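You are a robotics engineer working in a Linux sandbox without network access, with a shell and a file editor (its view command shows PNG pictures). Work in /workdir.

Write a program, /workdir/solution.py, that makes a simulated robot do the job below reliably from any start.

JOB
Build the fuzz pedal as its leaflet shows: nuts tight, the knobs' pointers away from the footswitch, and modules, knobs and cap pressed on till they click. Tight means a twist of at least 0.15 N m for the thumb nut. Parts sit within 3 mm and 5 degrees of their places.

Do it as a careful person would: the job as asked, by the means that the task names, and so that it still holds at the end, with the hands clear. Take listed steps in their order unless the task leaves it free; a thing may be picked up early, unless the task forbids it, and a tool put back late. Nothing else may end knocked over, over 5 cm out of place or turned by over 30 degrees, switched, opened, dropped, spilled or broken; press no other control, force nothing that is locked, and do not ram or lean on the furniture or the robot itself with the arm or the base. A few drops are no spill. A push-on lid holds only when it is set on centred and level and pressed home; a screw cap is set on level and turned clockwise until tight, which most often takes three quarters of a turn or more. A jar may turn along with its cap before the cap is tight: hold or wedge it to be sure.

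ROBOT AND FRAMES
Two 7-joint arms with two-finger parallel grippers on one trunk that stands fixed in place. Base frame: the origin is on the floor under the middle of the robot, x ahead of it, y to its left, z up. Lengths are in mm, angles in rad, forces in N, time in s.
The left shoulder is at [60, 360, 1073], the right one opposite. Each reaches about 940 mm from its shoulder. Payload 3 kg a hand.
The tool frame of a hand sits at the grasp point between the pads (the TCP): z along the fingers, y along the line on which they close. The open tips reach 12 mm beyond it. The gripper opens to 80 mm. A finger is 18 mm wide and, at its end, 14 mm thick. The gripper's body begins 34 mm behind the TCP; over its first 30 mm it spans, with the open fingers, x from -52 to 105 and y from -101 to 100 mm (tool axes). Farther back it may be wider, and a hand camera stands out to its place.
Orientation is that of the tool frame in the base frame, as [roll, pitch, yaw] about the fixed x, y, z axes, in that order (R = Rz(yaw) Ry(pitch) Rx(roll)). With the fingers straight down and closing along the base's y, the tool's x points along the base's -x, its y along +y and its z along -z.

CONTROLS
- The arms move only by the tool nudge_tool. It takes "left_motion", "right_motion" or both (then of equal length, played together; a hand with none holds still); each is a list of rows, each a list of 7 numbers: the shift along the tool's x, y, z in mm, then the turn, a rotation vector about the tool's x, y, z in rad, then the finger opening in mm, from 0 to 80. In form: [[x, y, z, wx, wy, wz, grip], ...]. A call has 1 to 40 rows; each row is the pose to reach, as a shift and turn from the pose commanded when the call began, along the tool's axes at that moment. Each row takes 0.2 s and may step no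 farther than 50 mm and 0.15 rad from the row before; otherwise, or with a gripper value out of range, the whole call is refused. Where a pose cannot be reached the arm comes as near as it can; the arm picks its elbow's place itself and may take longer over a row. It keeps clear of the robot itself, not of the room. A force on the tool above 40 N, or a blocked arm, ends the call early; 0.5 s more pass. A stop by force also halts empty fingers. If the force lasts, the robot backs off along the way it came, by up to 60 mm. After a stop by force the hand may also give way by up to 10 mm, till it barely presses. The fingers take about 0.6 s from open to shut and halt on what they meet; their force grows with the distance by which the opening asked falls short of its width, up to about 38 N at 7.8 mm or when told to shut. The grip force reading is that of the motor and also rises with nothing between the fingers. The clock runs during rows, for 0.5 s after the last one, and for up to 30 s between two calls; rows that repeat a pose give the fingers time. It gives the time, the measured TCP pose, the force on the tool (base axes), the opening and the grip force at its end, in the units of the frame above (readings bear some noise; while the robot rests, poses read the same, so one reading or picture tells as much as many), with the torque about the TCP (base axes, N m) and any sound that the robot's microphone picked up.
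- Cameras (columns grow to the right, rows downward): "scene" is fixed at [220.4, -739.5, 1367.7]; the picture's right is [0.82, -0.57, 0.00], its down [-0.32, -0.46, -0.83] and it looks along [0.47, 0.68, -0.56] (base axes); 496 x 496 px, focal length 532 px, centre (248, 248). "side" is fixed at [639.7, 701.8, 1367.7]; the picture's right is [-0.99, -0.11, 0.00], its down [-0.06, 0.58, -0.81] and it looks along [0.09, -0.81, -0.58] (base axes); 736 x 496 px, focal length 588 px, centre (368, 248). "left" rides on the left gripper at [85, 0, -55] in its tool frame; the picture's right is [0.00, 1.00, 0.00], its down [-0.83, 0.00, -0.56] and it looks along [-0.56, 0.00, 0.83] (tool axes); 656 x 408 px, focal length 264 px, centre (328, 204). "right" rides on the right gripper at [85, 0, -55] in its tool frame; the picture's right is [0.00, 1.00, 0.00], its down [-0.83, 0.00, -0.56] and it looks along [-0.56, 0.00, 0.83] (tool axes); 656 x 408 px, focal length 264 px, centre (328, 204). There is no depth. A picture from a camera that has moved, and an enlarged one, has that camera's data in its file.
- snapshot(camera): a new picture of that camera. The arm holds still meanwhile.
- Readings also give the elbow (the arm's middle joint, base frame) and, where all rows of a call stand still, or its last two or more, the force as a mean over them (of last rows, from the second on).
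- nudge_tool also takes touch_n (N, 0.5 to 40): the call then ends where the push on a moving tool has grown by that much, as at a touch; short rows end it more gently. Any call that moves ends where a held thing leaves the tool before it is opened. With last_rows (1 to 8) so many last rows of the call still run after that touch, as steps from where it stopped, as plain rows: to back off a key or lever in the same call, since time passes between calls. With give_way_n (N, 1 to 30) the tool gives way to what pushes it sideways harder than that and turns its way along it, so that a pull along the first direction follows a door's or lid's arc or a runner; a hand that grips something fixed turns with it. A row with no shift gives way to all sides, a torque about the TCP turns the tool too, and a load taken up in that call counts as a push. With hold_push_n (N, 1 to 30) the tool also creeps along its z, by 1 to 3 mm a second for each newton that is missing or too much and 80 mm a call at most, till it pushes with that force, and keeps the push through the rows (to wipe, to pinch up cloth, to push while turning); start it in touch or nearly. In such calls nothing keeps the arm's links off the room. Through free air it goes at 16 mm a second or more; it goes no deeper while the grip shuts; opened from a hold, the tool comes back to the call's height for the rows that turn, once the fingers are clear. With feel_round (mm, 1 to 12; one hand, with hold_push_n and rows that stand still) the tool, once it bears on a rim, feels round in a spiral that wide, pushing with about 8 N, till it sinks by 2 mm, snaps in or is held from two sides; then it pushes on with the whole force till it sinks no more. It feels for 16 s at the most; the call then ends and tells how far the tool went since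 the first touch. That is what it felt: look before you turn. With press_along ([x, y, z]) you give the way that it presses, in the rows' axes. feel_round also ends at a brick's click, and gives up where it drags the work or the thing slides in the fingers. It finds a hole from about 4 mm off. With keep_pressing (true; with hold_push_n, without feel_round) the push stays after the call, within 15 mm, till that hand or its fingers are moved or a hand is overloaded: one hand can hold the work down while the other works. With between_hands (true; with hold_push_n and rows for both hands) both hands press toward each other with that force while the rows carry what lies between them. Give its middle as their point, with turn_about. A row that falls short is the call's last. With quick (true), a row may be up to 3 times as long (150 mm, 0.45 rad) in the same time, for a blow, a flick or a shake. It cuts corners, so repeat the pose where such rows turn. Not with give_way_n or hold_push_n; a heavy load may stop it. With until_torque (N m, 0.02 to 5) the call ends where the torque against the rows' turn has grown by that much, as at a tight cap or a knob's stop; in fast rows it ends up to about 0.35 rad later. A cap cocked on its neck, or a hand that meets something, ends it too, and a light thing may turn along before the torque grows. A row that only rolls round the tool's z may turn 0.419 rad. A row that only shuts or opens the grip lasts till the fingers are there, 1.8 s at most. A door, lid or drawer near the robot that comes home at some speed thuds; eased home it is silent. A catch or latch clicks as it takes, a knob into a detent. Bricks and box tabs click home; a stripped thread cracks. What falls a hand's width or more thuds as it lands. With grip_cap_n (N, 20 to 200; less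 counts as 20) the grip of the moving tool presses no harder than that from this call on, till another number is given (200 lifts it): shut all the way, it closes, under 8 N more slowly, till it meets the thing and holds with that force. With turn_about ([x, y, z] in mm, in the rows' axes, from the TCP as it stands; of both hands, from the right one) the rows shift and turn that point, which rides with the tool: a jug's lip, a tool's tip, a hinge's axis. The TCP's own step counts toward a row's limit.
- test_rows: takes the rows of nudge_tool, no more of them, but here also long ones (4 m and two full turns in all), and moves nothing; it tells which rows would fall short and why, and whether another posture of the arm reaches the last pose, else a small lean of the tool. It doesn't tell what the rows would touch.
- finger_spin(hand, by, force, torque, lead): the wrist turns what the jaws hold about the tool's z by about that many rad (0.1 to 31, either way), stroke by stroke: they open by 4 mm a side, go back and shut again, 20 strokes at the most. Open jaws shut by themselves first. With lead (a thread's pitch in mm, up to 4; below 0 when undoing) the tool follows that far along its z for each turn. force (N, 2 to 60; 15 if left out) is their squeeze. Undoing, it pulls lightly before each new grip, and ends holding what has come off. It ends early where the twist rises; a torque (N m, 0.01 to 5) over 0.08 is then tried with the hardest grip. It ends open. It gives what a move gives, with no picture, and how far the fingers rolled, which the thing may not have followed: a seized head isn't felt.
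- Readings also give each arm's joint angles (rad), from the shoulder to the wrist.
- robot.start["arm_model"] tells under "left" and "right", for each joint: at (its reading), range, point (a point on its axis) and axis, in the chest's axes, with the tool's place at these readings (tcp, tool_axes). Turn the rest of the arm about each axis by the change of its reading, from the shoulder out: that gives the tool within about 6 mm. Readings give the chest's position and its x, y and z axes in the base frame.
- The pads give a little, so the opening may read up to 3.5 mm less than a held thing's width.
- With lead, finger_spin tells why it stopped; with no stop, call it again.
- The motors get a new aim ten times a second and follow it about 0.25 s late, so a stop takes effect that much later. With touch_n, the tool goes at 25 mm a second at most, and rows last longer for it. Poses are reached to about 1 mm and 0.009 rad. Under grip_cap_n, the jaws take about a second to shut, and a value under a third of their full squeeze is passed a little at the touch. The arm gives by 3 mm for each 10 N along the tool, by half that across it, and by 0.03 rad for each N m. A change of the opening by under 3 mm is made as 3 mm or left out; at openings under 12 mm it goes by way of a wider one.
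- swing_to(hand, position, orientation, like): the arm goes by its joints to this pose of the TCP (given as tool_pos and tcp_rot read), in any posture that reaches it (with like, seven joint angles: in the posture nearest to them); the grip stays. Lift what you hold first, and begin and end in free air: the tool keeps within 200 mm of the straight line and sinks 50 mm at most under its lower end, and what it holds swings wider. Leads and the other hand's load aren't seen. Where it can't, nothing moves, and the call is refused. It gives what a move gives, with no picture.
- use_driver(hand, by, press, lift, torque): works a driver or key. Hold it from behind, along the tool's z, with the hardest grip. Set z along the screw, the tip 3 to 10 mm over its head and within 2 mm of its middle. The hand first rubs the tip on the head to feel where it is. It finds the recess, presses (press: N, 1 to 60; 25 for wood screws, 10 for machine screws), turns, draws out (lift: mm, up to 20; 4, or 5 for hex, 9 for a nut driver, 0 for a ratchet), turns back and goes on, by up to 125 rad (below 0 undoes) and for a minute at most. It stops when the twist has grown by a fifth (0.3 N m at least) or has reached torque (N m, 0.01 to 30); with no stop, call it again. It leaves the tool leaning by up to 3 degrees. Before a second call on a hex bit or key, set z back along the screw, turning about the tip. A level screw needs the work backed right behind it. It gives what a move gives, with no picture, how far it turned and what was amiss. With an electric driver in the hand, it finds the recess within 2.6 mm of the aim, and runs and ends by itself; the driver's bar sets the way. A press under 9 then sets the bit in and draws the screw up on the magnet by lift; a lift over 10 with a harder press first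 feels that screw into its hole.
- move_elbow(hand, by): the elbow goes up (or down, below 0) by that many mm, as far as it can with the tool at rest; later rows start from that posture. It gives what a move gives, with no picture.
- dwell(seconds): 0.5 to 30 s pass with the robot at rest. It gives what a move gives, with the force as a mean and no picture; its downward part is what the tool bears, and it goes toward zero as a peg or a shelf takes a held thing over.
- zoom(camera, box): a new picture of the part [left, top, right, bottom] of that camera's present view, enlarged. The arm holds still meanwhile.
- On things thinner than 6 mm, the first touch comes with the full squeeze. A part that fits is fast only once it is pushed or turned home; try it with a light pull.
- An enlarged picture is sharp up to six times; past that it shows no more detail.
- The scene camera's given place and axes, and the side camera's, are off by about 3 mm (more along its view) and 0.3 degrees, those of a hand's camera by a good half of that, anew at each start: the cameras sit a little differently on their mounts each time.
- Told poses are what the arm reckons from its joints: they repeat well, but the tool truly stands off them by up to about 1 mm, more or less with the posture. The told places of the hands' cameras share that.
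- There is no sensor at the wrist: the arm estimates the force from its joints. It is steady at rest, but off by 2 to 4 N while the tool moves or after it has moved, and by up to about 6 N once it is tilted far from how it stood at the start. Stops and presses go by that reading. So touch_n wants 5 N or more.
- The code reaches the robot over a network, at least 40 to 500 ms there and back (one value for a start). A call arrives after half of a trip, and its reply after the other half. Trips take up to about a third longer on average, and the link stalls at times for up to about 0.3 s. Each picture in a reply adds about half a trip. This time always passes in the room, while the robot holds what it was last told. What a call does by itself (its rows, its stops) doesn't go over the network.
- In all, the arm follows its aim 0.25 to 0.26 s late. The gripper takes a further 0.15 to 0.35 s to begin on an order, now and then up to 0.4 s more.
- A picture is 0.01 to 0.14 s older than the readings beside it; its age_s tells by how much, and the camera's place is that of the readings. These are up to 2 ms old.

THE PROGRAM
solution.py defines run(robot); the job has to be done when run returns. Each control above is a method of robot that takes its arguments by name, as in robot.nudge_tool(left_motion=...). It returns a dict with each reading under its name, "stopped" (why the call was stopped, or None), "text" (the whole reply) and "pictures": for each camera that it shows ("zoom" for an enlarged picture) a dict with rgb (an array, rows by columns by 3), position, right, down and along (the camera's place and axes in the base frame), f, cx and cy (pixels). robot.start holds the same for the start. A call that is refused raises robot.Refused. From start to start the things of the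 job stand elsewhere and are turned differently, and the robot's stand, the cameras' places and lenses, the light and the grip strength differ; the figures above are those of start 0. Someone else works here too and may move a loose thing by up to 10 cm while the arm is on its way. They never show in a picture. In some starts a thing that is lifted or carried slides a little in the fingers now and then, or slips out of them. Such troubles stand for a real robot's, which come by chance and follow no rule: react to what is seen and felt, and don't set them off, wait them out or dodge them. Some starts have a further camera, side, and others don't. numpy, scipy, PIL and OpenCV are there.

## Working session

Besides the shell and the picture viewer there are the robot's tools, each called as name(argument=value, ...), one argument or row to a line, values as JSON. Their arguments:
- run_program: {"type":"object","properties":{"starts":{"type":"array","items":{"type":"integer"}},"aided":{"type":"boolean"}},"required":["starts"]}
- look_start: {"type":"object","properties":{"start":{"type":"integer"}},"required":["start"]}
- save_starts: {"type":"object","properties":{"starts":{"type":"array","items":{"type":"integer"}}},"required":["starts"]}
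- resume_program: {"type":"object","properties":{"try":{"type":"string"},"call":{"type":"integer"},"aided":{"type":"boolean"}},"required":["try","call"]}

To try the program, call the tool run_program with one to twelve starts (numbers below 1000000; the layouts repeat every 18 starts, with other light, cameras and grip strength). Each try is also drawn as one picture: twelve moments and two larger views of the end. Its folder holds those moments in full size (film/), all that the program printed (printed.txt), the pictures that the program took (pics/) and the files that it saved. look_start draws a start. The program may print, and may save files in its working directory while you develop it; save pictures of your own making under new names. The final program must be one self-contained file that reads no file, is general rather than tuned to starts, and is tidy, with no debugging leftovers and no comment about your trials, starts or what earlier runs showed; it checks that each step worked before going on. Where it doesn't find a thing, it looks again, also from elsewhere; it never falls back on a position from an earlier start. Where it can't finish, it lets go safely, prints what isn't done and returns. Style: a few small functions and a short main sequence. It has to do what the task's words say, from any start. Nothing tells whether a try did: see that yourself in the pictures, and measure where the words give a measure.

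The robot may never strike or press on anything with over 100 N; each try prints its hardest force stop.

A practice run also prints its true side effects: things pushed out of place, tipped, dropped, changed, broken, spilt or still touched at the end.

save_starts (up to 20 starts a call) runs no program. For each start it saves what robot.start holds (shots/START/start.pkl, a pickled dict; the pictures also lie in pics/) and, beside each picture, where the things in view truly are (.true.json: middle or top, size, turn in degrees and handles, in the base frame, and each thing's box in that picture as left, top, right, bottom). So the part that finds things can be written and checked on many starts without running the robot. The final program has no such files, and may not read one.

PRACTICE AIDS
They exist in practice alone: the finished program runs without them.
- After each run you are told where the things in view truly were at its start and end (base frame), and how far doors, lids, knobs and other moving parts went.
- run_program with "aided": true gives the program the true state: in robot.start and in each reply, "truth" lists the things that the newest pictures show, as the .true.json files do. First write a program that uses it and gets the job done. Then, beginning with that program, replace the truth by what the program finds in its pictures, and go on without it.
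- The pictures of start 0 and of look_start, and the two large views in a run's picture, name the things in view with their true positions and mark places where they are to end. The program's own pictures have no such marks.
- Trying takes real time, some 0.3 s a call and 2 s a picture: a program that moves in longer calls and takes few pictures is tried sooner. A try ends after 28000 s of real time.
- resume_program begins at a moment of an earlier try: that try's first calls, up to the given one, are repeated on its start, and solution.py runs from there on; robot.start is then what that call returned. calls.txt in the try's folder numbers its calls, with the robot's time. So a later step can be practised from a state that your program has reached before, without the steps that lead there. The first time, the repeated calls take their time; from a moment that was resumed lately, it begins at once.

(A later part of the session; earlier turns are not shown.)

```bash
cd /workdir; cat src/c_view.py src/d_arm.py
```

```text
# ---------------------------------------------------------------- pictures

class View:
    """A picture with its camera's pose and whatever stands in front of it."""

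    def __init__(self, rgb, f, centre, pose, grey, screens=()):
        self.rgb, self.f, self.centre, self.pose, self.grey = rgb, f, np.array(centre), pose, grey
        self.eye, self.size, self.screens = pose[:3, 3], np.array(rgb.shape[1::-1]), list(screens)
        red, green, blue = cv2.split(np.log(rgb.astype(np.float32) + 20))
        tones = cv2.merge([(red + green + blue) * 0.2, red - green, (red + green) / 2 - blue])
        self.tones = cv2.GaussianBlur(tones, (0, 0), 0.8)

    def project(self, points):
        local = (points - self.eye) @ self.pose[:3, :3]
        return self.centre + self.f * local[..., :2] / np.maximum(local[..., 2:], 1.0)

    def scale(self, point):
        """Pixels per millimetre at a point."""
        return self.f / max((point - self.eye) @ self.pose[:3, 2], 1.0)

    def ground(self, pixels, height):
        """Where the rays through pixels meet the level plane at a height."""
        slope = (np.asarray(pixels, float) - self.centre) / self.f
        rays = slope @ self.pose[:3, :2].T + self.pose[:3, 2]
        return self.eye + rays * (height - self.eye[2]) / np.minimum(rays[..., 2:], -1e-3)

    def window(self, point, half, grain):
        """The square that reaches half around a point, at one pixel for each grain millimetres."""
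        factor, side = 1 / (grain * self.scale(point)), 2 * int(half / grain) + 1
        shift = side // 2 - factor * self.project(point)
        smooth = cv2.GaussianBlur(self.rgb, (0, 0), max(0.4 / factor, 0.3))
        rgb = cv2.warpAffine(smooth, np.c_[factor * np.eye(2), shift], (side, side), borderMode=cv2.BORDER_REPLICATE)
        return View(rgb, self.f * factor, self.centre * factor + shift, self.pose, self.grey, self.screens)

    def shows(self, points, margin=3):
        pixels = self.project(points)
        seen = ((pixels > margin) & (pixels < self.size - 1 - margin)).all(axis=1)
        for shape, pose in self.screens:
            seen[seen] = ~shape.hides(pose, points[seen], self.eye)
        return seen

    def colours(self, grain):
        """Masks of the kit's colours, judged against the grey of the mat."""
        smooth = cv2.GaussianBlur(self.rgb.astype(np.float32), (0, 0), 1.0)
        red, green, blue = cv2.split(np.log((smooth + 8) / (self.grey + 8)))
        redness, yellowness, light = red - green, green - blue, (red + green + blue) / 3
        coarse = cv2.resize(light, None, fx=grain / 6, fy=grain / 6, interpolation=cv2.INTER_AREA)
        light = light - cv2.resize(ndimage.median_filter(coarse, 9), light.shape[::-1])
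        neutral = (np.abs(redness) < 0.23) & (np.abs(yellowness + 0.08) < 0.25)
        return {"orange": (redness > 0.48) & (redness < 0.92) & (yellowness < 0.8), "red": redness > 0.8,
                "yellow": (yellowness > 0.7) & (redness > 0) & (redness < 0.55),
                "green": (redness < -0.14) & (yellowness > 0.15), "blue": (yellowness < -0.14) & (redness < 0.2),
                "pale": neutral & (light > 0.2), "dark": neutral & (light < -0.1),
                "grey": np.hypot(redness, yellowness) < 0.12}

    def contours(self, shape, pose, gap=0.0):
        """Visible edge points of a shape, their pixels, the normals there and their sharpness."""
        points, along, sharp = shape.contours(pose, self.eye, gap)
        seen = self.shows(points)
        pixels = self.project(points[seen])
        tangent = unit(self.project(points[seen] + 0.1 * along[seen]) - pixels)
        return points[seen], pixels, tangent[:, ::-1] * (1, -1), sharp[seen]

    def edge_offsets(self, pixels, normals, reach):
        """For each pixel, how far along its normal the likeliest edge lies, and its contrast."""
        steps = np.arange(-np.ceil(reach) - 2, np.ceil(reach) + 2.1, 0.5)
        profile = 0
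        for aside in (-1.5, 0.0, 1.5):
            middle = pixels + aside * normals[:, ::-1] * (1, -1)
            grid = (middle[:, None] + steps[:, None] * normals[:, None]).astype(np.float32)
            profile += cv2.remap(self.tones, grid, None, cv2.INTER_LINEAR, borderMode=cv2.BORDER_REPLICATE) / 3
        slope = np.linalg.norm(profile[:, 4:] - profile[:, :-4], axis=2)
        before, at, after, steps = slope[:, :-2], slope[:, 1:-1], slope[:, 2:], steps[3:-3]
        merit = np.sqrt(at) * (at >= before) * (at > after) * np.exp(-(steps / reach) ** 2)
        rows, best = np.arange(len(pixels)), merit.argmax(axis=1)
        before, at, after = before[rows, best], at[rows, best], after[rows, best]
        fraction = np.clip((after - before) / (4 * at - 2 * before - 2 * after + 1e-9), -1, 1)
        return steps[best] + 0.5 * fraction, at * (merit[rows, best] > 0)


def fit(shape, pose, views, spread, reach=2.5, axes=np.eye(3)):
    """Moves a shape till its edges lie on those in the views; gives its pose and how well it matches.

    spread tells how far the given pose may be off, in mm along and in rad about the axes."""
    centre, stiffness = apply(pose, shape.middle), 1 / np.square(spread)
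    change, fitted = np.zeros(6), pose
    for reach in np.geomspace(reach, 0.4, 8):
        normal, pull, matched = np.diag(stiffness), -stiffness * change, []
        for view in views:
            scale = view.scale(centre)
            points, pixels, normals, sharp = view.contours(shape, fitted, 2 / scale)
            if len(points) < 8:
                continue
            offsets, contrast = view.edge_offsets(pixels, normals, max(1.5, reach * scale))
            grain, strength = max(0.15, 0.35 / scale), np.clip(contrast / 0.1, 0, 1) ** 2
            weight = strength * np.where(sharp, 1, 0.1) / (1 + (offsets / max(0.6, 0.4 * reach * scale)) ** 2) ** 2
            weight *= 60 / max(len(points), 120) / grain ** 2
            lean = ((pixels - view.centre) * normals).sum(axis=1) / view.f
            across = np.c_[normals, -lean] @ view.pose[:3, :3].T
            rates = np.hstack([across @ axes, np.cross(points - centre, across) @ axes])
            normal = normal + rates.T @ (rates * weight[:, None])
            pull = pull + rates.T @ (weight * offsets / scale)
            matched += list((strength * (np.abs(offsets) < 2 * grain * scale))[sharp])
        change = change + np.linalg.solve(normal, pull)
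        fitted = frame(centre + axes @ change[:3], axes @ change[3:]) @ shifted(pose, -centre)
    return fitted, np.sum(matched) / max(len(matched), 20)


def best_fit(shape, guesses, *details):
    return max((fit(shape, guess, *details) for guess in guesses), key=lambda result: result[1])


class Search:
    """Slides poses of a shape over a view, by span at most, and rates them by edges and colours."""

    def __init__(self, shape, view, middle, span):
        self.shape, self.grain = shape, max(0.7, shape.radius / 45)
        self.view = view.window(middle, 1.15 * shape.radius + span + 4 * self.grain, self.grain)
        self.slide = int(span / self.grain)
        slopes = [cv2.Sobel(self.view.tones, cv2.CV_32F, *way, ksize=3) / 4 for way in ((1, 0), (0, 1))]
        maps = self.view.colours(self.grain)
        for way, angle in enumerate(np.arange(8) * np.pi / 8):
            slope = np.linalg.norm(slopes[0] * np.cos(angle) + slopes[1] * np.sin(angle), axis=2)
            maps[way] = slope / (slope + 0.1)
        self.maps = {name: np.pad(values.astype(np.float32), self.slide) for name, values in maps.items()}

    def mean(self, names, pixels):
        side, spots = 2 * self.slide + 1, np.clip(pixels.round().astype(int), 0, self.view.size - 1)
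        return sum(self.maps[name][v:v + side, u:u + side] for name, (u, v) in zip(names, spots)) / max(len(names), 8)

    def rate(self, pose):
        """The best rating of a pose, and the pose slid to where it earns that."""
        view, centre = self.view, apply(pose, self.shape.middle)
        _, pixels, normals, _ = view.contours(self.shape, pose, 2.5 * self.grain)
        ways = np.round(np.arctan2(normals[:, 1], normals[:, 0]) * 8 / np.pi).astype(int) % 8
        colours, patches = zip(*self.shape.patches)
        rating = self.mean(ways, pixels) + 0.6 * self.mean(colours, view.project(apply(pose, patches)))
        shift = np.array(np.unravel_index(rating.argmax(), rating.shape))[::-1] - self.slide
        return rating.max(), shifted(pose, view.ground(view.project(centre) + shift, centre[2]) - centre)

    def best(self, poses):
        return max(map(self.rate, poses), key=lambda entry: entry[0])

    def leaders(self, poses):
        """The few best rated poses that differ in their turn."""
        rated, kept = sorted(map(self.rate, poses), key=lambda entry: -entry[0]), []
        for rating, pose in rated:
            if rating > rated[0][0] - 0.1 and all(angle_between(pose, other) > 0.6 for _, other in kept):
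                kept.append((rating, pose))
        return kept[:3]

    def climb(self, rating, pose):
        """Tilts, turns and raises a pose for as long as its rating grows."""
        for step in np.array([3, 3, 1.5, 1.5, 1.5, 1.5, 1]) * self.grain:
            centre = apply(pose, self.shape.middle)
            turns = [frame(centre, axis * step / self.shape.radius * 1.5) @ shifted(pose, -centre)
                     for axis in np.vstack([np.eye(3), -np.eye(3)])]
            raised = [shifted(pose, way * step * unit(self.view.eye - centre)) for way in (-2, 2)]
            rating, pose = self.best([pose] + turns + (raised if self.shape.radius > 20 else []))
        return rating, pose


# ---------------------------------------------------------------- the hands

TIP, PLAY = 12.0, 6.0
PITCH, TIGHT = 0.8, 0.3
PUSHES = (19, 25, 30, 36)
DOWN = frame(turn=(0, np.pi, 0))
MOUNT = frame((85, 0, -55), (0, -np.radians(34.25), 0)) @ level((0, 0, 0), np.pi / 2)
# Edges of the two fingers that the hand's camera sees, in the tool frame with the jaws shut.
FINGER_CORNERS = np.array([
    [(9, -13.9, 9.17), (9, -8.86, 9.55), (9, -8.95, -6.07), (9, -14.05, -6.07),
     (9, -15.43, -6.2), (10, -21.48, -16.81), (9, -7.27, -6.46), (-9, -7.27, -6.5)],
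    [(9, 14.22, 9.33), (9, 9.09, 9.59), (9, 9.23, -6.18), (9, 14.31, -6.19),
     (9, 15.65, -6.01), (10, 21.51, -16.39), (9, 7.39, -6.57), (-9, 7.37, -6.57)]])
FINGER_EDGES = [(0, 1), (1, 2), (3, 0), (4, 5), (6, 7)]


def finger_solids():
    rings = [[(-x, 0, z), (x, 0, z), (x, y, z), (-x, y, z)]
             for x, y, z in ((11, 26, -34), (10, 21.5, -17), (9.2, 14.5, -5), (9.2, 14.2, TIP))]
    return [Solid(low, high, None) for low, high in zip(rings, rings[1:])]


FINGER = Shape(finger_solids())
PALM = Shape([box((-32, 32), (-101, 101), (-64, -34), None), box((-52, -32), (-25, 25), (-70, -46), None),
              box((60, 105), (-15, 15), (-80, -36), None), rod(0, 0, 48, (-160, -64), None, sides=8)])


def finger_poses(gap):
    return [spin @ frame((0, gap / 2, 0)) for spin in spins(2)]


def finger_points(gap):
    return np.vstack([apply(pose, FINGER.filling) for pose in finger_poses(gap)])


class FingerEdges:
    """The fingers' sharp edges at an opening, in the form that fit takes."""
    middle = np.zeros(3)

    def __init__(self, gap):
        corners = FINGER_CORNERS + np.array([[(0, -gap / 2, 0)], [(0, gap / 2, 0)]])
        start, end = (corners[:, ends].reshape(-1, 3) for ends in np.transpose(FINGER_EDGES))
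        shares = np.linspace(0.2, 0.8, 12)
        self.points = np.vstack([start + share * (end - start) for share in shares])
        self.along = np.vstack([unit(end - start)] * len(shares))

    def contours(self, pose, eye, gap):
        return apply(pose, self.points), self.along @ pose[:3, :3].T, np.ones(len(self.points), bool)


def hand_pose(place, yaw=0.0, tilt=(0, 0, 0)):
    """Fingers down, turned by yaw and then tilted by a rotation vector."""
    return frame(place, tilt) @ level((0, 0, 0), yaw) @ DOWN


def tilt_of(hand):
    axis = np.cross(-UP, hand[:3, 2])
    return unit(axis) * np.arctan2(np.linalg.norm(axis), -hand[2, 2])


def wrapped(angle):
    return (angle + np.pi) % (2 * np.pi) - np.pi


class Arm:
    """One arm with its gripper and camera. Its poses are reckoned from the camera's told place."""

    def __init__(self, robot, name):
        self.robot, self.name, self.side = robot, name, 1 if name == "left" else -1
        self.shoulder = np.array(robot.start["arm_model"][name]["point"][0]) + robot.start["chest position"]
        self.mount, self.grey, self.opening = MOUNT, np.full(3, 60.0), 80.0
        self.offset, self.twist, self.slack = np.zeros(3), np.zeros(3), frame()
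        self.held, self.hold = None, None
        self.roll_range = robot.start["arm_model"][name]["range"][-1]
        self.focus = robot.start["pictures"][name]["f"]
        self.read(robot.start)

    def read(self, reply):
        turn = Rotation.from_euler("xyz", reply[self.name + "_tcp_rot"]).as_rotvec()
        self.told = frame(reply[self.name + "_tool_pos"], turn)
        self.gap, self.roll = reply[self.name + "_finger_gap"], reply[self.name + "_joint angles"][-1]
        self.stopped, self.text = reply.get("stopped"), reply.get("text", "")
        self.reckon()

    def reckon(self):
        self.pose = shifted(turned(self.told, self.twist), self.offset)
        if self.held:
            self.held.pose = self.pose @ self.hold

    def picture(self, box=None):
        """The whole view of the hand's camera, or a box of it enlarged."""
        if box is None:
            picture = self.robot.snapshot(camera=self.name)["pictures"][self.name]
        else:
            picture = self.robot.zoom(camera=self.name, box=[int(edge) for edge in box])["pictures"]["zoom"]
        axes = np.transpose([picture[name] for name in ("right", "down", "along")])
        pose = frame(picture["position"], Rotation.from_matrix(axes).as_rotvec()) @ inverse(MOUNT)
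        self.offset, self.twist = pose[:3, 3] - self.told[:3, 3], turn_of(pose @ inverse(self.told))
        self.reckon()
        fingers = [(FINGER, self.pose @ pose) for pose in finger_poses(self.gap)]
        return View(picture["rgb"], picture["f"], (picture["cx"] - 0.5, picture["cy"] - 0.5),
                    self.pose @ self.mount, self.grey, fingers)

    def close_up(self, points, margin):
        """An enlarged picture that holds the points with a margin."""
        local = apply(inverse(self.pose @ self.mount), points)
        pixels = self.focus * local[:, :2] / np.maximum(local[:, 2:], 30)
        low, high, whole = pixels.min(axis=0), pixels.max(axis=0), np.array([328, 204])
        half = whole * np.clip((((high - low) / 2 + margin * self.focus / local[:, 2].mean()) / whole).max(), 0.17, 1)
        middle = np.clip((low + high) / 2 + whole, half, 2 * whole - half)
        return self.picture([*(middle - half), *(middle + half)])

    def calibrate(self):
        """Finds how the camera really sits, from where it sees the open fingers."""
        view = self.picture((128, 159, 528, 408))
        view.screens = []
        guesses = [self.pose @ frame(offset) for offset in product((0, -2, 2, -4, 4), repeat=3)]
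        seen, _ = best_fit(FingerEdges(self.gap), guesses, [view], [2] * 3 + [0.001] * 3, 2.5)
        self.mount = inverse(seen) @ view.pose

    def see_held(self):
        """Measures how the held part sits in the fingers."""
        view = self.close_up(apply(self.held.pose, self.held.shape.corners), 6)
        pose = refind(self.held, view, [1, 1, 0.3, 0.01, 0.02, 0.02], self.pose[:3, [0, 2, 1]])
        self.hold = inverse(self.pose) @ pose
        self.reckon()

    def heading(self, place):
        return np.arctan2(*(place - self.shoulder)[1::-1])

    def wrist_turn(self, hand):
        """How far the last joint stands from the middle of its range."""
        yaw = yaw_of(frame(turn=-tilt_of(hand)) @ hand @ DOWN)
        return wrapped(yaw - self.heading(hand[:3, 3]) + 0.85 * self.side)

    def effort(self, hand):
        """How awkward a pose of the hand is; infinite where it is out of reach."""
        place, fingers, tilt = hand[:3, 3], hand[:3, 2], np.linalg.norm(tilt_of(hand))
        back = self.shoulder - place
        stretch = np.linalg.norm(back + 207 * fingers - 88 * unit(back - fingers * (back @ fingers)))
        aside, turn = abs(wrapped(np.arctan2(fingers[1], fingers[0]) - self.heading(place))), abs(self.wrist_turn(hand))
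        if stretch > 711 or turn > 2.5 or (tilt > 0.65 and aside < 1.0):
            return np.inf
        return tilt + max(0, stretch - 685) / 100 + 0.1 * max(0, turn - 1.5)

    def path(self, start, goal, step=45.0):
        """Evenly spaced poses from start to goal that keep the last joint within its range."""
        ends = [np.r_[hand[:3, 3], self.wrist_turn(hand) + self.heading(hand[:3, 3]) - 0.85 * self.side, tilt_of(hand)]
                for hand in (start, goal)]
        change = ends[1] - ends[0]
        count = int(max(np.linalg.norm(change[:3]) / step, (abs(change[3]) + np.linalg.norm(change[4:])) / 0.135)) + 1
        return [hand_pose(way[:3], way[3], way[4:]) for way in np.linspace(*ends, count + 1)[1:]]

    def nudge(self, rows, **options):
        self.read(self.robot.nudge_tool(**{self.name + "_motion": np.array(rows, float).tolist()}, **options))

    def play(self, poses, **options):
        """Runs through poses. Rows count from the commanded pose, which is off the hand's by some slack."""
        steps = [inverse(self.pose @ self.slack) @ pose for pose in poses]
        self.nudge([(*step[:3, 3], *turn_of(step), self.opening) for step in steps], **options)
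        miss = inverse(self.pose) @ poses[-1]
        followed = not self.stopped and np.linalg.norm(miss[:3, 3]) < 2 and np.linalg.norm(turn_of(miss)) < 0.015
        self.slack = frame(0.7 * miss[:3, 3], 0.7 * turn_of(miss)) if followed else frame()

    def move(self, goal, step=45.0, **options):
        """Moves in a line; gives False where the arm was stopped on the way."""
        for _ in range(12):
            poses = self.path(self.pose, goal, step)
            most = 20 if step > 10 else 38
            self.play(poses + [goal] * 2 if len(poses) <= most else poses[:most], **options)
            if self.stopped or len(poses) <= most:
                break
        return not self.stopped

    def go(self, goal, step=45.0, **options):
        """Moves through free air."""
        arrived = self.move(goal, step, **options) and np.linalg.norm(self.pose[:3, 3] - goal[:3, 3]) < 12
        required(arrived, f"the {self.name} hand did not get where it was to go")

    def rise(self, height):
        if self.pose[2, 3] < height - 1:
            self.go(shifted(self.pose, (height - self.pose[2, 3]) * UP), 15 if self.held else 30)

    def park(self):
        self.rise(900)
        self.go(hand_pose((540, 430 * self.side, 1000), -1.2 * self.side))

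    def grip(self, opening):
        self.opening = float(opening)
        self.play([self.pose] * 2)

    def release(self, by=8.0, rise=25):
        self.held = None
        self.grip(min(80, self.gap + by))
        self.move(shifted(self.pose, rise * UP), 8)

    def press(self, forces):
        """Pushes straight down with one force after the other till something snaps; gives whether it did."""
        way = [shifted(self.pose, -depth * UP) for depth in range(1, 41)]
        for force in forces:
            self.play(way, touch_n=force)
            if "snap" in self.text or "click" in self.text:
                return True
        return False

    def screw(self, angle, step):
        """Turns the held nut clockwise, then takes a new hold of it; gives whether it resisted.

        The hand bears down while it turns, so that the light case does not turn along."""
        angle = np.clip(self.roll_range[1] - 0.15 - self.roll, 0, angle)
        ahead = np.linspace(0, angle, int(angle / step) + 2)
        flats = min(9, (self.roll + angle - self.roll_range[0] - 0.25) // (np.pi / 6))
        back, sunk = angle - np.linspace(0, max(flats, 0) * np.pi / 6, 13), PITCH * angle / (2 * np.pi)
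        rows = [(0, 0, 0), *((5, turn, 0) for turn in ahead), (sunk, angle, 0), (sunk, angle, 0)]
        rows += [(sunk, turn, 33) for turn in back]
        self.nudge([(0, 0, depth, 0, 0, turn, opening) for depth, turn, opening in rows], until_torque=TIGHT)
        self.slack = frame()
        return "torque" in (self.stopped or "")
```

```bash
cd /workdir; cat src/e_find.py src/f_plan.py
```

```text
# ---------------------------------------------------------------- finding things

TABLE = 745.0
PEDAL_SPREAD = np.array([2, 2, 1, 0.002, 0.002, 0.02])


def mat_grey(view):
    """The colour of the mat, which is the least red of the large things in the middle of the table."""
    points = np.array([(x, y, TABLE) for x in range(590, 920, 10) for y in range(-250, 250, 10)])
    columns, rows = view.project(points[view.shows(points)]).astype(int).T
    colours = cv2.blur(view.rgb, (5, 5))[rows, columns].astype(float)
    warmth = colours[:, 0] / (colours[:, 2] + 1)
    return colours[np.abs(warmth - np.percentile(warmth, 35)) < 0.15].mean(axis=0)


def find_mat(views):
    cells = np.stack(np.meshgrid(np.arange(500, 1000, 2), np.arange(-640, 640, 2), TABLE), axis=-1)[:, :, 0]
    votes = sum(cv2.remap(view.colours(0.6)["grey"] - np.float32(0.25), view.project(cells).astype(np.float32),
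                          None, cv2.INTER_NEAREST) for view in views)
    sums = cv2.blur(votes, (173, 368), borderType=cv2.BORDER_CONSTANT)
    guess = level(cells[np.unravel_index(sums.argmax(), sums.shape)])
    pose, _ = fit(SHAPES["mat"], guess, views, [20, 20, 10, 0.002, 0.002, 0.03], reach=8)
    return Part("mat", level(pose[:3, 3], yaw_of(pose)))


def colour_spots(kind, view, known, height, count):
    """The places in a view where a part's colour is densest, leaving out the known parts."""
    shape, grain = SHAPES[kind], (view.eye[2] - height) / view.f
    mask, size = view.colours(grain)[MAIN_COLOUR[kind]].astype(np.float32), int(shape.radius / grain)
    for part in known:
        for solid in part.shape.bodies:
            outline = cv2.convexHull(view.project(apply(part.pose, solid.corners)).astype(np.int32))
            cv2.fillConvexPoly(mask, outline, 0)
            cv2.polylines(mask, [outline], True, 0, int(6 / grain))
    density, spots = cv2.blur(cv2.blur(mask, (size, size)), (size, size)), []
    while len(spots) < count and density.max() > 0.12:
        pixel = np.array(np.unravel_index(density.argmax(), density.shape))[::-1]
        cv2.circle(density, pixel, int(1.3 * size), 0, -1)
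        place = view.ground(pixel, height + shape.middle[2])
        if 540 < place[0] < 980 and abs(place[1]) < 570 and view.shows(place[None])[0]:
            spots.append(place)
    return spots


def locate(kind, view, middle, span, relief):
    """Looks for a part that rests on the relief within span of a point; gives a rating, the match and its pose."""
    shape = SHAPES[kind]
    ground = np.median(relief.under(middle + shape.filling - shape.middle))
    place = view.ground(view.project(middle), ground + shape.middle[2]) - shape.middle[2] * UP
    search, options = Search(shape, view, place + shape.middle[2] * UP, span), []
    for flat in search.leaders(resting(shape, rest, place) for rest in RESTS[kind]):
        for uneven in {False, is_uneven(shape, flat[1], relief)}:
            rating, pose = search.climb(*flat) if uneven else flat
            pose, match = fit(shape, pose, [view], spread_on(uneven), max(2.0, shape.radius / 20))
            options.append((rating + match - uneven * 3 / shape.radius, match, pose))
    return max(options, key=lambda option: option[0])


def track(part, view, span):
    """The pose of a part that has slid by span at most and has hardly turned."""
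    search = Search(part.shape, view, part.middle, span)
    return search.best(turned(part.pose, yaw * UP) for yaw in np.linspace(-span, span, 1 + span // 6 * 2) / 200)[1]


def refind(part, view, spread, axes=np.eye(3)):
    """The exact pose of a part that may have slid a little along the first two axes."""
    pose, match = max((fit(part.shape, part.pose, [view], spread, reach, axes) for reach in (1.5, 4)), key=lambda fitted: fitted[1])
    for radius, count in ((2, 4), (4, 8), (7, 12)):
        guesses = [shifted(part.pose, radius * axes @ spin[:3, 0]) for spin in spins(count)]
        other, rival = best_fit(part.shape, guesses, [view], spread, 1.2 + radius / 4, axes)
        if rival > match + 0.02 * radius:
            pose, match = other, rival
        if match > 0.6:
            break
    required(match > 0.35, f"the {part.kind} is not seen where it should be")
    return pose


def is_uneven(shape, pose, relief):
    points = apply(pose, shape.filling)
    return np.ptp(relief.under(points, 3)) > 1


def spread_on(uneven):
    return [4, 4, 4, 0.1, 0.1, 0.2] if uneven else [4, 4, 1, 0.007, 0.007, 0.2]


def find_parts(kind, count, views, mat, known, misses=()):
    """The likeliest parts of a kind in the views, other than the known ones, each with its rating.

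    Places where a closer look has missed such a part count for less."""
    shape, relief, options, found = SHAPES[kind], Relief(mat, known), [], []
    for view in views:
        for spot in colour_spots(kind, view, known, mat.pose[2, 3], count + (1 if shape.radius > 20 else 4)):
            if spot[1] * np.sign(view.eye[1]) > -120:
                rating, _, pose = locate(kind, view, spot, max(10, 0.45 * shape.radius), relief)
                missed = sum(miss.kind == kind and np.linalg.norm((miss.pose - pose)[:3, 3]) < 20 for miss in misses)
                options.append((rating - 0.3 * missed, pose))
    for rating, pose in sorted(options, key=lambda option: 0.2 * lean_of(option[1]) - option[0]):
        part = Part(kind, pose)
        if all(np.linalg.norm(part.middle - other.middle) > 1.3 * shape.radius for _, other in found):
            found.append((rating, part))
    return found


# ---------------------------------------------------------------- planning

Grasp = namedtuple("Grasp", "pose width cost direct")
Plan = namedtuple("Plan", "cost arm grasp goal final", defaults=[False])


def grips(point, angles, width, bites, most=-1):
    """Ways to close on a point of a part, at angles to its x axis or (None) along its z axis.

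    The fingertips pass the point by one of the bites; most is the tilt for which the pedal leaves room."""
    hands = [frame(point, (np.pi / 2, 0, 0)) if angle is None else hand_pose(point, np.radians(angle - 90))
             for angle in angles]
    return [(hand @ half, width, bites, most) for hand in hands for half in spins(2)]


ALL_ROUND = range(0, 180, 15)
MODULE_GRIPS = [grip for angle, width, most in ((90, 16, 0), (0, 12.1, -1), (None, 19, -1))
                for grip in grips((0, 0, 9.5), [angle], width, (1.5, 0, -1.5), most)]
GRIPS = {"case": grips((-58.4, 0, 33), [0], 3.2, (6,), 0.3),
         "battery": grips((-1, 0, 13), [90], 26.4, (2,), 0) + grips((0, 0, 13), [0], 48, (5,)),
         "board": grips((*SWITCH, 15), [90], 18, (2,), 0.15) + grips((*SWITCH, 32), ALL_ROUND[::2], 12, (5,))
         + [grip for shaft in SHAFTS for grip in grips((*shaft, 29), ALL_ROUND[::2], 7.7, (7,))],
         "red": MODULE_GRIPS, "yellow": MODULE_GRIPS,
         "lid": grips((2, 0, 14), [0], 10, (7, 4), 0.3) + grips((2, 0, 14), [90], 40, (7, 4), 0.3),
         "nut": grips((0, 0, 8.5), ALL_ROUND[::2], 24.2, (2.5, 1), 0),
         "knob": grips((0, 0, 8.25), ALL_ROUND, 18.8, (4, 0.5, -2), 0) + grips((0, 0, 8.25), [None], 16.5, (3, 0)),
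         "cap": grips((0, 0, 6.6), ALL_ROUND, 24.1, (3, -0.5), 0)}
TILTS = (0, 0.15, -0.15, 0.3, -0.3, 0.42, -0.42, 0.55, -0.55)
STEEPEST = 0.85
# The lean from which a part rights itself when let go.
SAFE_LEAN = {"red": 0.31, "yellow": 0.31, "knob": 0.45}


def grasps(part, direct):
    """Poses of the hand on a part, in the part's frame."""
    for square, width, bites, most in GRIPS[part.kind]:
        quarter = min(np.arange(4) * np.pi / 2, key=lambda turn: (part.pose @ square @ frame(turn=(0, turn, 0)))[2, 2])
        for tilt, (rank, bite) in product(TILTS, enumerate(bites)):
            fits = abs(tilt) <= most
            if fits or not direct:
                pose = square @ frame(turn=(0, quarter + tilt, 0)) @ frame((0, 0, bite - TIP))
                if not PALM.nears(apply(inverse(pose), part.shape.corners), 3):
                    yield Grasp(pose, width, 0.15 * rank + 0.5 * abs(tilt) + 0.1 * (width > 30 or most < 0), fits)


def has_room(hand, gap, relief):
    return (relief.clearance(apply(hand, finger_points(gap)), 2) > 0.9
            and relief.clearance(apply(hand, PALM.filling), 6) > 3)


def picks(bench, part, relief, direct=False):
    """The ways to take a part up from where it lies."""
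    pose = relief.settle(part)
    for grasp, arm in product(grasps(part, direct), bench.arms):
        hand = pose @ grasp.pose
        effort = arm.effort(hand)
        if effort < 1.2 and has_room(hand, grasp.width + PLAY, relief):
            change = 0.1 * min(angle_between(arm.pose, hand), 1) if arm is bench.active else 0.15
            tight = not has_room(hand, grasp.width + 16, relief)
            yield Plan(effort + grasp.cost + change + 0.3 * tight, arm, grasp, None)


def plan_direct(bench, part, seat):
    """The best way to bring a part to a pose with a single grasp, if there is one."""
    found, relief = [], bench.relief(part)
    for plan, twin in product(picks(bench, part, relief, True), part.twins):
        hand = seat @ twin @ plan.grasp.pose
        effort = plan.arm.effort(hand)
        if effort < 0.8 and relief.clearance(apply(hand, PALM.filling), 6) > 2:
            swing = abs(plan.arm.wrist_turn(hand) - plan.arm.wrist_turn(part.pose @ plan.grasp.pose))
            found.append(plan._replace(cost=plan.cost + effort + 0.03 * swing, goal=seat @ twin, final=True))
    return min(found, key=lambda plan: plan.cost, default=None)


def stand_ups(bench, part, relief):
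    """The picks after which a part can be stood upright, each with the part's upright turn as its goal."""
    for plan, twin in product(picks(bench, part, relief), part.ends):
        grasp = twin @ plan.grasp.pose
        lean = np.linalg.norm(tilt_of(grasp)) - STEEPEST
        if lean < SAFE_LEAN.get(part.kind, 0) and (lean < -0.2 or grasp[2, 0] > 0):
            yield plan._replace(cost=plan.cost + 3 * max(0, lean), goal=twin)


def is_ready(bench, part, relief):
    """Whether a part can be taken just as it has to be held over the pedal."""
    return any(plan.cost < 0.6 and (twin @ plan.grasp.pose)[2, 2] < -0.9
               for plan in picks(bench, part, relief, True) for twin in part.ends)


def can_stand_up(bench, part, relief):
    return any(stand_ups(bench, part, relief))


def free_spots(bench, part, arm, relief):
    """Places on the bare mat with room for a part and the fingers round it, the handiest first."""
    grid = np.stack(np.meshgrid(np.arange(-150, 151, 15), np.arange(-345, 346, 15), 0), axis=-1).reshape(-1, 3)
    spots = apply(bench.mat.pose, grid)
    spots = spots[relief.under(spots, int(min(part.shape.radius + 16, 40))) < spots[:, 2] + 1]
    stretch = np.linalg.norm((spots - arm.shoulder)[:, :2], axis=1)
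    return spots[np.argsort(np.linalg.norm(spots - part.middle, axis=1) + 3 * (stretch - 700).clip(0))]


def let_down(shape, pose, grasp):
    """A part as near to a resting pose as the hand can put it."""
    tilt, ground = tilt_of(pose @ grasp), apply(pose, shape.corners)[:, 2].min()
    leaning = turned(pose, unit(tilt) * min(0, STEEPEST - np.linalg.norm(tilt)))
    return resting(shape, leaning, np.r_[apply(pose, shape.middle)[:2], ground])


def landings(bench, part, plan, relief, count):
    """The plan with its goal on each of the handiest free spots, in every turn that the hand can reach."""
    arm, grasp = plan.arm, plan.grasp.pose
    turn = arm.wrist_turn(part.pose @ grasp)
    for spot in free_spots(bench, part, arm, relief)[:count]:
        goals = [resting(part.shape, spin @ plan.goal, spot) for spin in spins(12)]
        for goal in sorted(goals, key=lambda goal: abs(arm.wrist_turn(goal @ grasp) - turn)):
            hand = let_down(part.shape, goal, grasp) @ grasp
            if (arm.effort(hand) < 1.2 and np.abs(relief.under(apply(goal, part.shape.filling), 6) - spot[2]).max() < 1
                    and has_room(hand, plan.grasp.width + PLAY, relief)):
                yield plan._replace(goal=goal)


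def find_room(bench, part, plans, suits):
    """One of the plans with a free spot for its goal, where the part then lies so that it suits."""
    relief = bench.relief(part, also=bench.reserved)
    for (count, stride), plan in product(((25, 1), (200, 11)), sorted(plans, key=lambda plan: plan.cost)[:6]):
        for landing in islice(landings(bench, part, plan, relief, count), 0, 30 * stride, stride):
            if suits(bench, part.at(landing.goal), relief):
                return landing
    return None


def plan_aside(bench, part):
    """The best way to put a part on a free spot: ready to be mounted or, failing that, ready to be stood up."""
    relief = bench.relief(part)
    shifts = (plan._replace(goal=squared(part.pose)) for plan in picks(bench, part, relief))
    return find_room(bench, part, stand_ups(bench, part, relief), is_ready) or find_room(bench, part, shifts, can_stand_up)


def plan_toppling(bench, part, plan):
    """The way to lay a held, upside-down part on its side, from where it can be stood on its other end."""
    return find_room(bench, part, [plan._replace(goal=inverse(plan.grasp.pose @ LYING))], can_stand_up)


def finished_pedal(pose):
    parts = [Part(kind, pose @ level(place)) for kind, seat in SEATS.items() for place in seat.places]
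    return [Part("case", pose), *parts]


def route_to(case, goal):
    """Copies of the case along its way to a goal."""
    turn = turn_of(inverse(case.pose) @ goal)
    return [Part("case", shifted(case.pose @ frame(turn=share * turn), share * (goal - case.pose)[:3, 3]))
            for share in np.linspace(0.1, 1, 7)]


def in_the_way(bench, route):
    swept = Relief(bench.mat, route)
    return [part for part in bench.loose()
            if swept.under(apply(part.pose, part.shape.filling), 8).max() > bench.mat.pose[2, 3] + 20]


def plan_route(bench):
    """The way of the case to where both hands reach all of it from above, with the least to clear."""
    case = bench.first("case")
    routes = [route_to(case, level((x, y, case.pose[2, 3]))) for x in (690, 675) for y in (0, 12, -12, 24, -24)]
    return min(routes, key=lambda route: sum(part.shape.radius + 20 for part in in_the_way(bench, route)))


def to_clear(bench, route):
    """The parts in the way of the case, and those that the pedal would hem in at its end."""
    pedal, parts = finished_pedal(route[-1].pose), in_the_way(bench, route)
    for part in bench.loose():
        if part not in parts and np.linalg.norm(part.middle - pedal[0].middle) < 200:
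            relief = Relief(bench.mat, pedal + [other for other in bench.loose() if other is not part])
            if not any(plan.cost < 1.1 for plan in stand_ups(bench, part, relief)):
                parts.append(part)
    return parts
```

```bash
cd /workdir; cat src/g_bench.py src/h_job.py
```

```text
# ---------------------------------------------------------------- moving things

class Bench:
    """The two arms and what is known of the things on the table."""

    def __init__(self, robot):
        self.arms, self.refused = [Arm(robot, "left"), Arm(robot, "right")], robot.Refused
        self.mat, self.parts, self.reserved, self.active = None, [], [], None
        self.known, self.misses, self.way_back, self.home = False, [], None, None

    def first(self, kind):
        return required(next((part for part in self.parts if part.kind == kind), None), f"no {kind} is in sight")

    def loose(self):
        return [part for part in self.parts if not part.mounted]

    def outside(self):
        """The member by which the pedal is best seen."""
        return next((part for part in self.parts if part.mounted and part.kind == "lid"), self.first("case"))

    def relief(self, without=None, also=()):
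        return Relief(self.mat, [part for part in [*self.parts, *also] if part is not without])

    def update(self, part, pose):
        """Notes a new pose of a part; the members of the pedal go together."""
        change = pose @ inverse(part.pose)
        for member in self.parts:
            if member is part or member.mounted and part.mounted:
                member.pose = change @ member.pose

    def close_up(self, arm, part, margin, points=None):
        """A picture round a part or some points, with all other parts as things that may hide it."""
        view = arm.close_up(apply(part.pose, part.shape.corners) if points is None else points, margin)
        view.screens += [(other.shape, other.pose) for other in self.parts if other is not part]
        return view

    def overview(self, arm):
        """A sharp picture of the hand's half of the table from straight above."""
        arm.rise(950)
        arm.opening = 80.0
        arm.go(hand_pose((640, 240 * arm.side, 1060), np.pi, (0, -0.6, 0)))
        if self.mat is None:
            arm.calibrate()
        whole = arm.picture()
        boxes = [(left, top, left + 246, top + 153) for top in (27, 180) for left in (82, 328)]
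        tiles = [arm.picture(box) for box in boxes]
        evened = [tile.rgb * (whole.rgb[top:bottom, left:right].mean(axis=(0, 1)) / tile.rgb.mean(axis=(0, 1)))
                  for tile, (left, top, right, bottom) in zip(tiles, boxes)]
        rgb = np.vstack([np.hstack(evened[:2]), np.hstack(evened[2:])]).clip(0, 255).astype(np.uint8)
        view = View(rgb, tiles[0].f, tiles[0].centre, whole.pose, arm.grey, whole.screens)
        arm.grey = view.grey = mat_grey(view)
        return view

    def survey(self):
        """Finds the pedal and all loose parts anew."""
        views = [self.overview(arm) for arm in sorted(self.arms, key=lambda arm: arm is not self.active)]
        self.active, self.mat = None, self.mat or find_mat(views)
        self.parts = [part for part in self.parts if part.mounted]
        if self.parts:
            pedal = self.outside()
            view = min(views, key=lambda view: abs(view.eye[1] - pedal.middle[1]))
            pose = track(pedal.at(track(pedal, view, 110)), view, 12)
            self.update(pedal, fit(pedal.shape, pose, [view], PEDAL_SPREAD * (1, 1, 0.05, 1, 1, 1), 4)[0])
        for kind in dict.fromkeys(KIT):
            missing = KIT.count(kind) - sum(part.kind == kind for part in self.parts)
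            if missing:
                found = find_parts(kind, missing, views, self.mat, self.parts, self.misses)
                self.parts += [part for _, part in found[:missing]]
        self.first("case").mounted = self.known = True

    def engage(self, arm):
        """Makes room for one arm by drawing the other back."""
        if arm is not self.active:
            next(other for other in self.arms if other is not arm).park()
            self.active = arm

    def travel(self, arm, goal):
        """Goes up, across and down to a pose, no higher than the things on the way call for."""
        self.engage(arm)
        points = [PALM.filling, finger_points(max(arm.opening, arm.gap))]
        points = np.vstack(points + ([apply(arm.hold, arm.held.shape.filling)] if arm.held else []))
        relief = self.relief(arm.held)
        needed = max(pose[2, 3] + 8 - relief.clearance(apply(pose, points), 8)
                     for pose in [arm.pose] + arm.path(arm.pose, goal, 10))
        arm.rise(needed)
        arm.go(shifted(goal, max(0, needed - goal[2, 3]) * UP))

    def see_pedal(self, arm, member=None, points=None):
        """Measures where the pedal stands, from the whole of it or from one member of it round some points."""
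        seen = member or self.outside()
        view = self.close_up(arm, seen, 20, points)
        self.update(seen, refind(seen, view, PEDAL_SPREAD if points is None else PEDAL_SPREAD / 2.5))
        return view

    def look(self, arm, part):
        """Finds a part near where it was, from the hand's present place; gives the picture."""
        if part.mounted:
            return self.see_pedal(arm)
        view = self.close_up(arm, part, 12)
        rating, match, pose = locate(part.kind, view, part.middle, 12, self.relief(part))
        if rating < 1.0 or match < 0.45:
            self.misses.append(part)
            raise Trouble(f"the {part.kind} is not where it was")
        twins = [pose @ twin for twin in TWINS.get(part.kind, [UPRIGHT])]
        part.pose = min(twins, key=lambda twin: angle_between(twin, part.pose))
        return view

    def approach(self, part, planner):
        """Brings a hand over a part and plans anew with what it sees there."""
        plan = required(planner(), f"no way to take the {part.kind}")
        for _ in range(4):
            arm = plan.arm
            arm.opening = plan.grasp.width + PLAY
            self.travel(arm, shifted(part.pose @ plan.grasp.pose, 65 * UP))
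            view = self.look(arm, part)
            plan = required(planner(), f"no way to take the {part.kind}")
            if plan.arm is arm and angle_between(arm.pose, part.pose @ plan.grasp.pose) < 0.5:
                return plan, view
        raise Trouble(f"no steady way to take the {part.kind}")

    def take(self, part, planner):
        """Grips a part; gives the plan that goes with the grip."""
        plan, high = self.approach(part, planner)
        arm, grasp = plan.arm, plan.grasp
        arm.opening = grasp.width + PLAY
        self.travel(arm, shifted(part.pose @ grasp.pose, 45 * UP))
        arm.go(shifted(part.pose @ grasp.pose, 20 * UP), 8, touch_n=10)
        spread = PEDAL_SPREAD if part.mounted else spread_on(is_uneven(part.shape, part.pose, self.relief(part)))
        pose, match = fit(part.shape, part.pose, [high, self.close_up(arm, part, 6)], spread, 1.5)
        required(match > 0.35, f"the {part.kind} is not where it was")
        self.update(part, pose)
        arm.go(shifted(part.pose @ grasp.pose, 12 * UP), 4, touch_n=8)
        arm.go(part.pose @ grasp.pose, 3, touch_n=8)
        arm.grip(0)
        required(-4 < arm.gap - grasp.width < 2, f"the fingers missed the {part.kind}")
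        if not part.mounted:
            arm.held, arm.hold, self.way_back = part, inverse(grasp.pose), plan._replace(goal=part.pose)
        return plan

    def put_down(self, plan):
        """Sets the held part down where the plan has its goal."""
        arm, part = plan.arm, plan.arm.held
        hand = let_down(part.shape, plan.goal, inverse(arm.hold)) @ inverse(arm.hold)
        self.travel(arm, shifted(hand, 12 * UP))
        arm.go(shifted(hand, 10 * UP))
        if arm.move(shifted(hand, 3 * UP), 3, touch_n=9):
            arm.move(shifted(hand, -3 * UP), 1, touch_n=7)
        arm.release()
        part.pose = plan.goal

    def let_go(self):
        """Puts back what is still held and opens the fingers."""
        self.known, arm = False, self.active
        with suppress(Trouble, self.refused):
            if arm and arm.held:
                arm.grip(0)
                if arm.gap > 3 and not arm.held.mounted:
                    self.put_down(self.way_back)
        with suppress(Trouble, self.refused):
            if arm and not arm.opening:
                arm.release()


# ---------------------------------------------------------------- the job

def slide_pedal(bench, goal):
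    """Slides the pedal over the mat till its case has the given pose."""
    case, member = bench.first("case"), bench.outside()
    goal = goal @ inverse(case.pose) @ member.pose
    plan = bench.take(member, lambda: plan_direct(bench, member, goal))
    bench.home = case.pose if bench.home is None else bench.home
    plan.arm.go(shifted(goal, (member.pose - goal)[2, 3] * UP) @ plan.grasp.pose, 6, touch_n=25)
    bench.update(member, goal)
    plan.arm.release(rise=55)
    bench.see_pedal(plan.arm)


def draw_case_near(bench):
    """Clears a way and slides the case to where both hands reach all of it from above."""
    route = plan_route(bench)
    bench.reserved = route + finished_pedal(route[-1].pose)
    for part in to_clear(bench, route):
        if plan_aside(bench, part):
            bench.put_down(bench.take(part, lambda: plan_aside(bench, part)))
    slide_pedal(bench, route[-1].pose)
    bench.reserved = finished_pedal(bench.first("case").pose)


def fetch(bench, kind, place):
    """Takes up a part for a place in the pedal, after standing it up or moving it into the open if need be."""
    def direct(part):
        return plan_direct(bench, part, bench.first("case").pose @ level(place))

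    parts = required([part for part in bench.loose() if part.kind == kind], f"no {kind} is in sight")
    part = min(parts, key=lambda part: getattr(direct(part), "cost", np.inf))
    for _ in range(4):
        plan = bench.take(part, lambda: direct(part) or plan_aside(bench, part))
        if plan.final:
            return part, plan
        bench.put_down(plan)
    raise Trouble(f"the {kind} cannot be taken as it has to be held")


def insert(bench, arm, seat):
    """Lowers the held part into a seat, which is its pose in the pedal, till it bears there."""
    part, case = arm.held, bench.first("case")
    owner, _, entry, bears, _ = SEATS[part.kind]

    def hand(height):
        return shifted(case.pose @ seat @ inverse(arm.hold), height * UP)

    high = max(entry + 12, 50 - apply(seat, part.shape.corners)[:, 2].min())
    arm.see_held()
    bench.travel(arm, hand(high))
    arm.see_held()
    bench.see_pedal(arm)
    for aside in [np.zeros(3)] * 2 + [0.9 * spin[:3, 0] for spin in spins(5)]:
        arm.go(hand(high), 8)
        arm.go(hand(entry + 6), 4, touch_n=8)
        arm.see_held()
        bench.see_pedal(arm, bench.first(owner), apply(case.pose @ seat, 1.2 * part.shape.corners))
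        if arm.move(shifted(hand(entry + 2), aside), 2, touch_n=8):
            arm.move(shifted(hand(-3), aside), 0.7, touch_n=6)
        if arm.pose[2, 3] < hand(bears + 2.5)[2, 3]:
            return
    raise Trouble(f"the {part.kind} does not go into its place")


def turn_over(bench, part, plan):
    """Lays down a module that proved to be upside down, noting which end belongs up."""
    part.twins = [twin for twin in MODULE_TWINS if twin[2, 2] * part.pose[2, 2] < 0]
    plan.arm.rise(plan.arm.pose[2, 3] + 12)
    plan.arm.see_held()
    bench.put_down(required(plan_toppling(bench, part, plan), f"no room to turn the {part.kind} over"))


def tighten(bench, arm):
    """Runs the held nut down its stud till it lies on the lid and resists a slow twist too."""
    for _ in range(18):
        if arm.screw(min(4.8, arm.roll_range[1] - 0.8 - arm.roll), 0.4) and arm.screw(0.7, 0.05):
            arm.see_held()
            if arm.held.pose[2, 3] < bench.first("lid").pose[2, 3] + 5:
                return
    raise Stuck("a nut does not get tight")


def check_seat(bench, arm, part, seat):
    """Makes sure that a part that is only laid in sits in its place."""
    bench.see_pedal(arm, bench.first("case"))
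    target = bench.first("case").pose @ seat
    part.pose = refind(part.at(target), bench.close_up(arm, part, 8), [2, 2, 2, 0.03, 0.03, 0.03])
    required(np.linalg.norm(part.middle - part.at(target).middle) < 2.8 and angle_between(part.pose, target) < 0.06,
             f"the {part.kind} does not sit in its place")


def mount(bench, kind, place):
    """Puts a part in its place in the pedal and makes it fast."""
    fixing = SEATS[kind].fixing
    for _ in range(3):
        part, plan = fetch(bench, kind, place)
        arm, seat = plan.arm, inverse(bench.first("case").pose) @ plan.goal
        insert(bench, arm, seat)
        if fixing != "snap" or arm.press(PUSHES[:-1] if len(part.ends) > 1 else PUSHES):
            break
        required(kind in SOCKETS, f"the {kind} does not click")
        turn_over(bench, part, plan)
    else:
        raise Trouble(f"the {kind} does not click")
    if fixing == "thread":
        tighten(bench, arm)
    arm.release(4, rise=45)
    if not fixing:
        check_seat(bench, arm, part, seat)
    part.pose, part.mounted = bench.first("case").pose @ seat, True
    if kind == "lid":
        part.shape = SHAPES["shut case"]


def attempt(bench, step, *details):
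    """Does a step. After trouble it lets go, looks over the whole table again and starts the step anew."""
    for left in reversed(range(6)):
        try:
            if not bench.known:
                bench.survey()
            return step(bench, *details)
        except (Trouble, bench.refused) as trouble:
            if not left:
                raise Stuck(trouble) from trouble
            bench.let_go()


def run(robot):
    bench = Bench(robot)
    to_mount = [(kind, place) for kind, seat in SEATS.items() for place in seat.places]
    try:
        attempt(bench, draw_case_near)
        while to_mount:
            attempt(bench, mount, *to_mount[0])
            to_mount.pop(0)
        attempt(bench, slide_pedal, bench.home)
    except Stuck as reason:
        bench.let_go()
        print(f"Stopped: {reason}. Not done:", ", ".join(kind for kind, _ in to_mount) or "putting the pedal back")
    for arm in bench.arms:
        with suppress(Trouble, bench.refused):
            arm.park()
```

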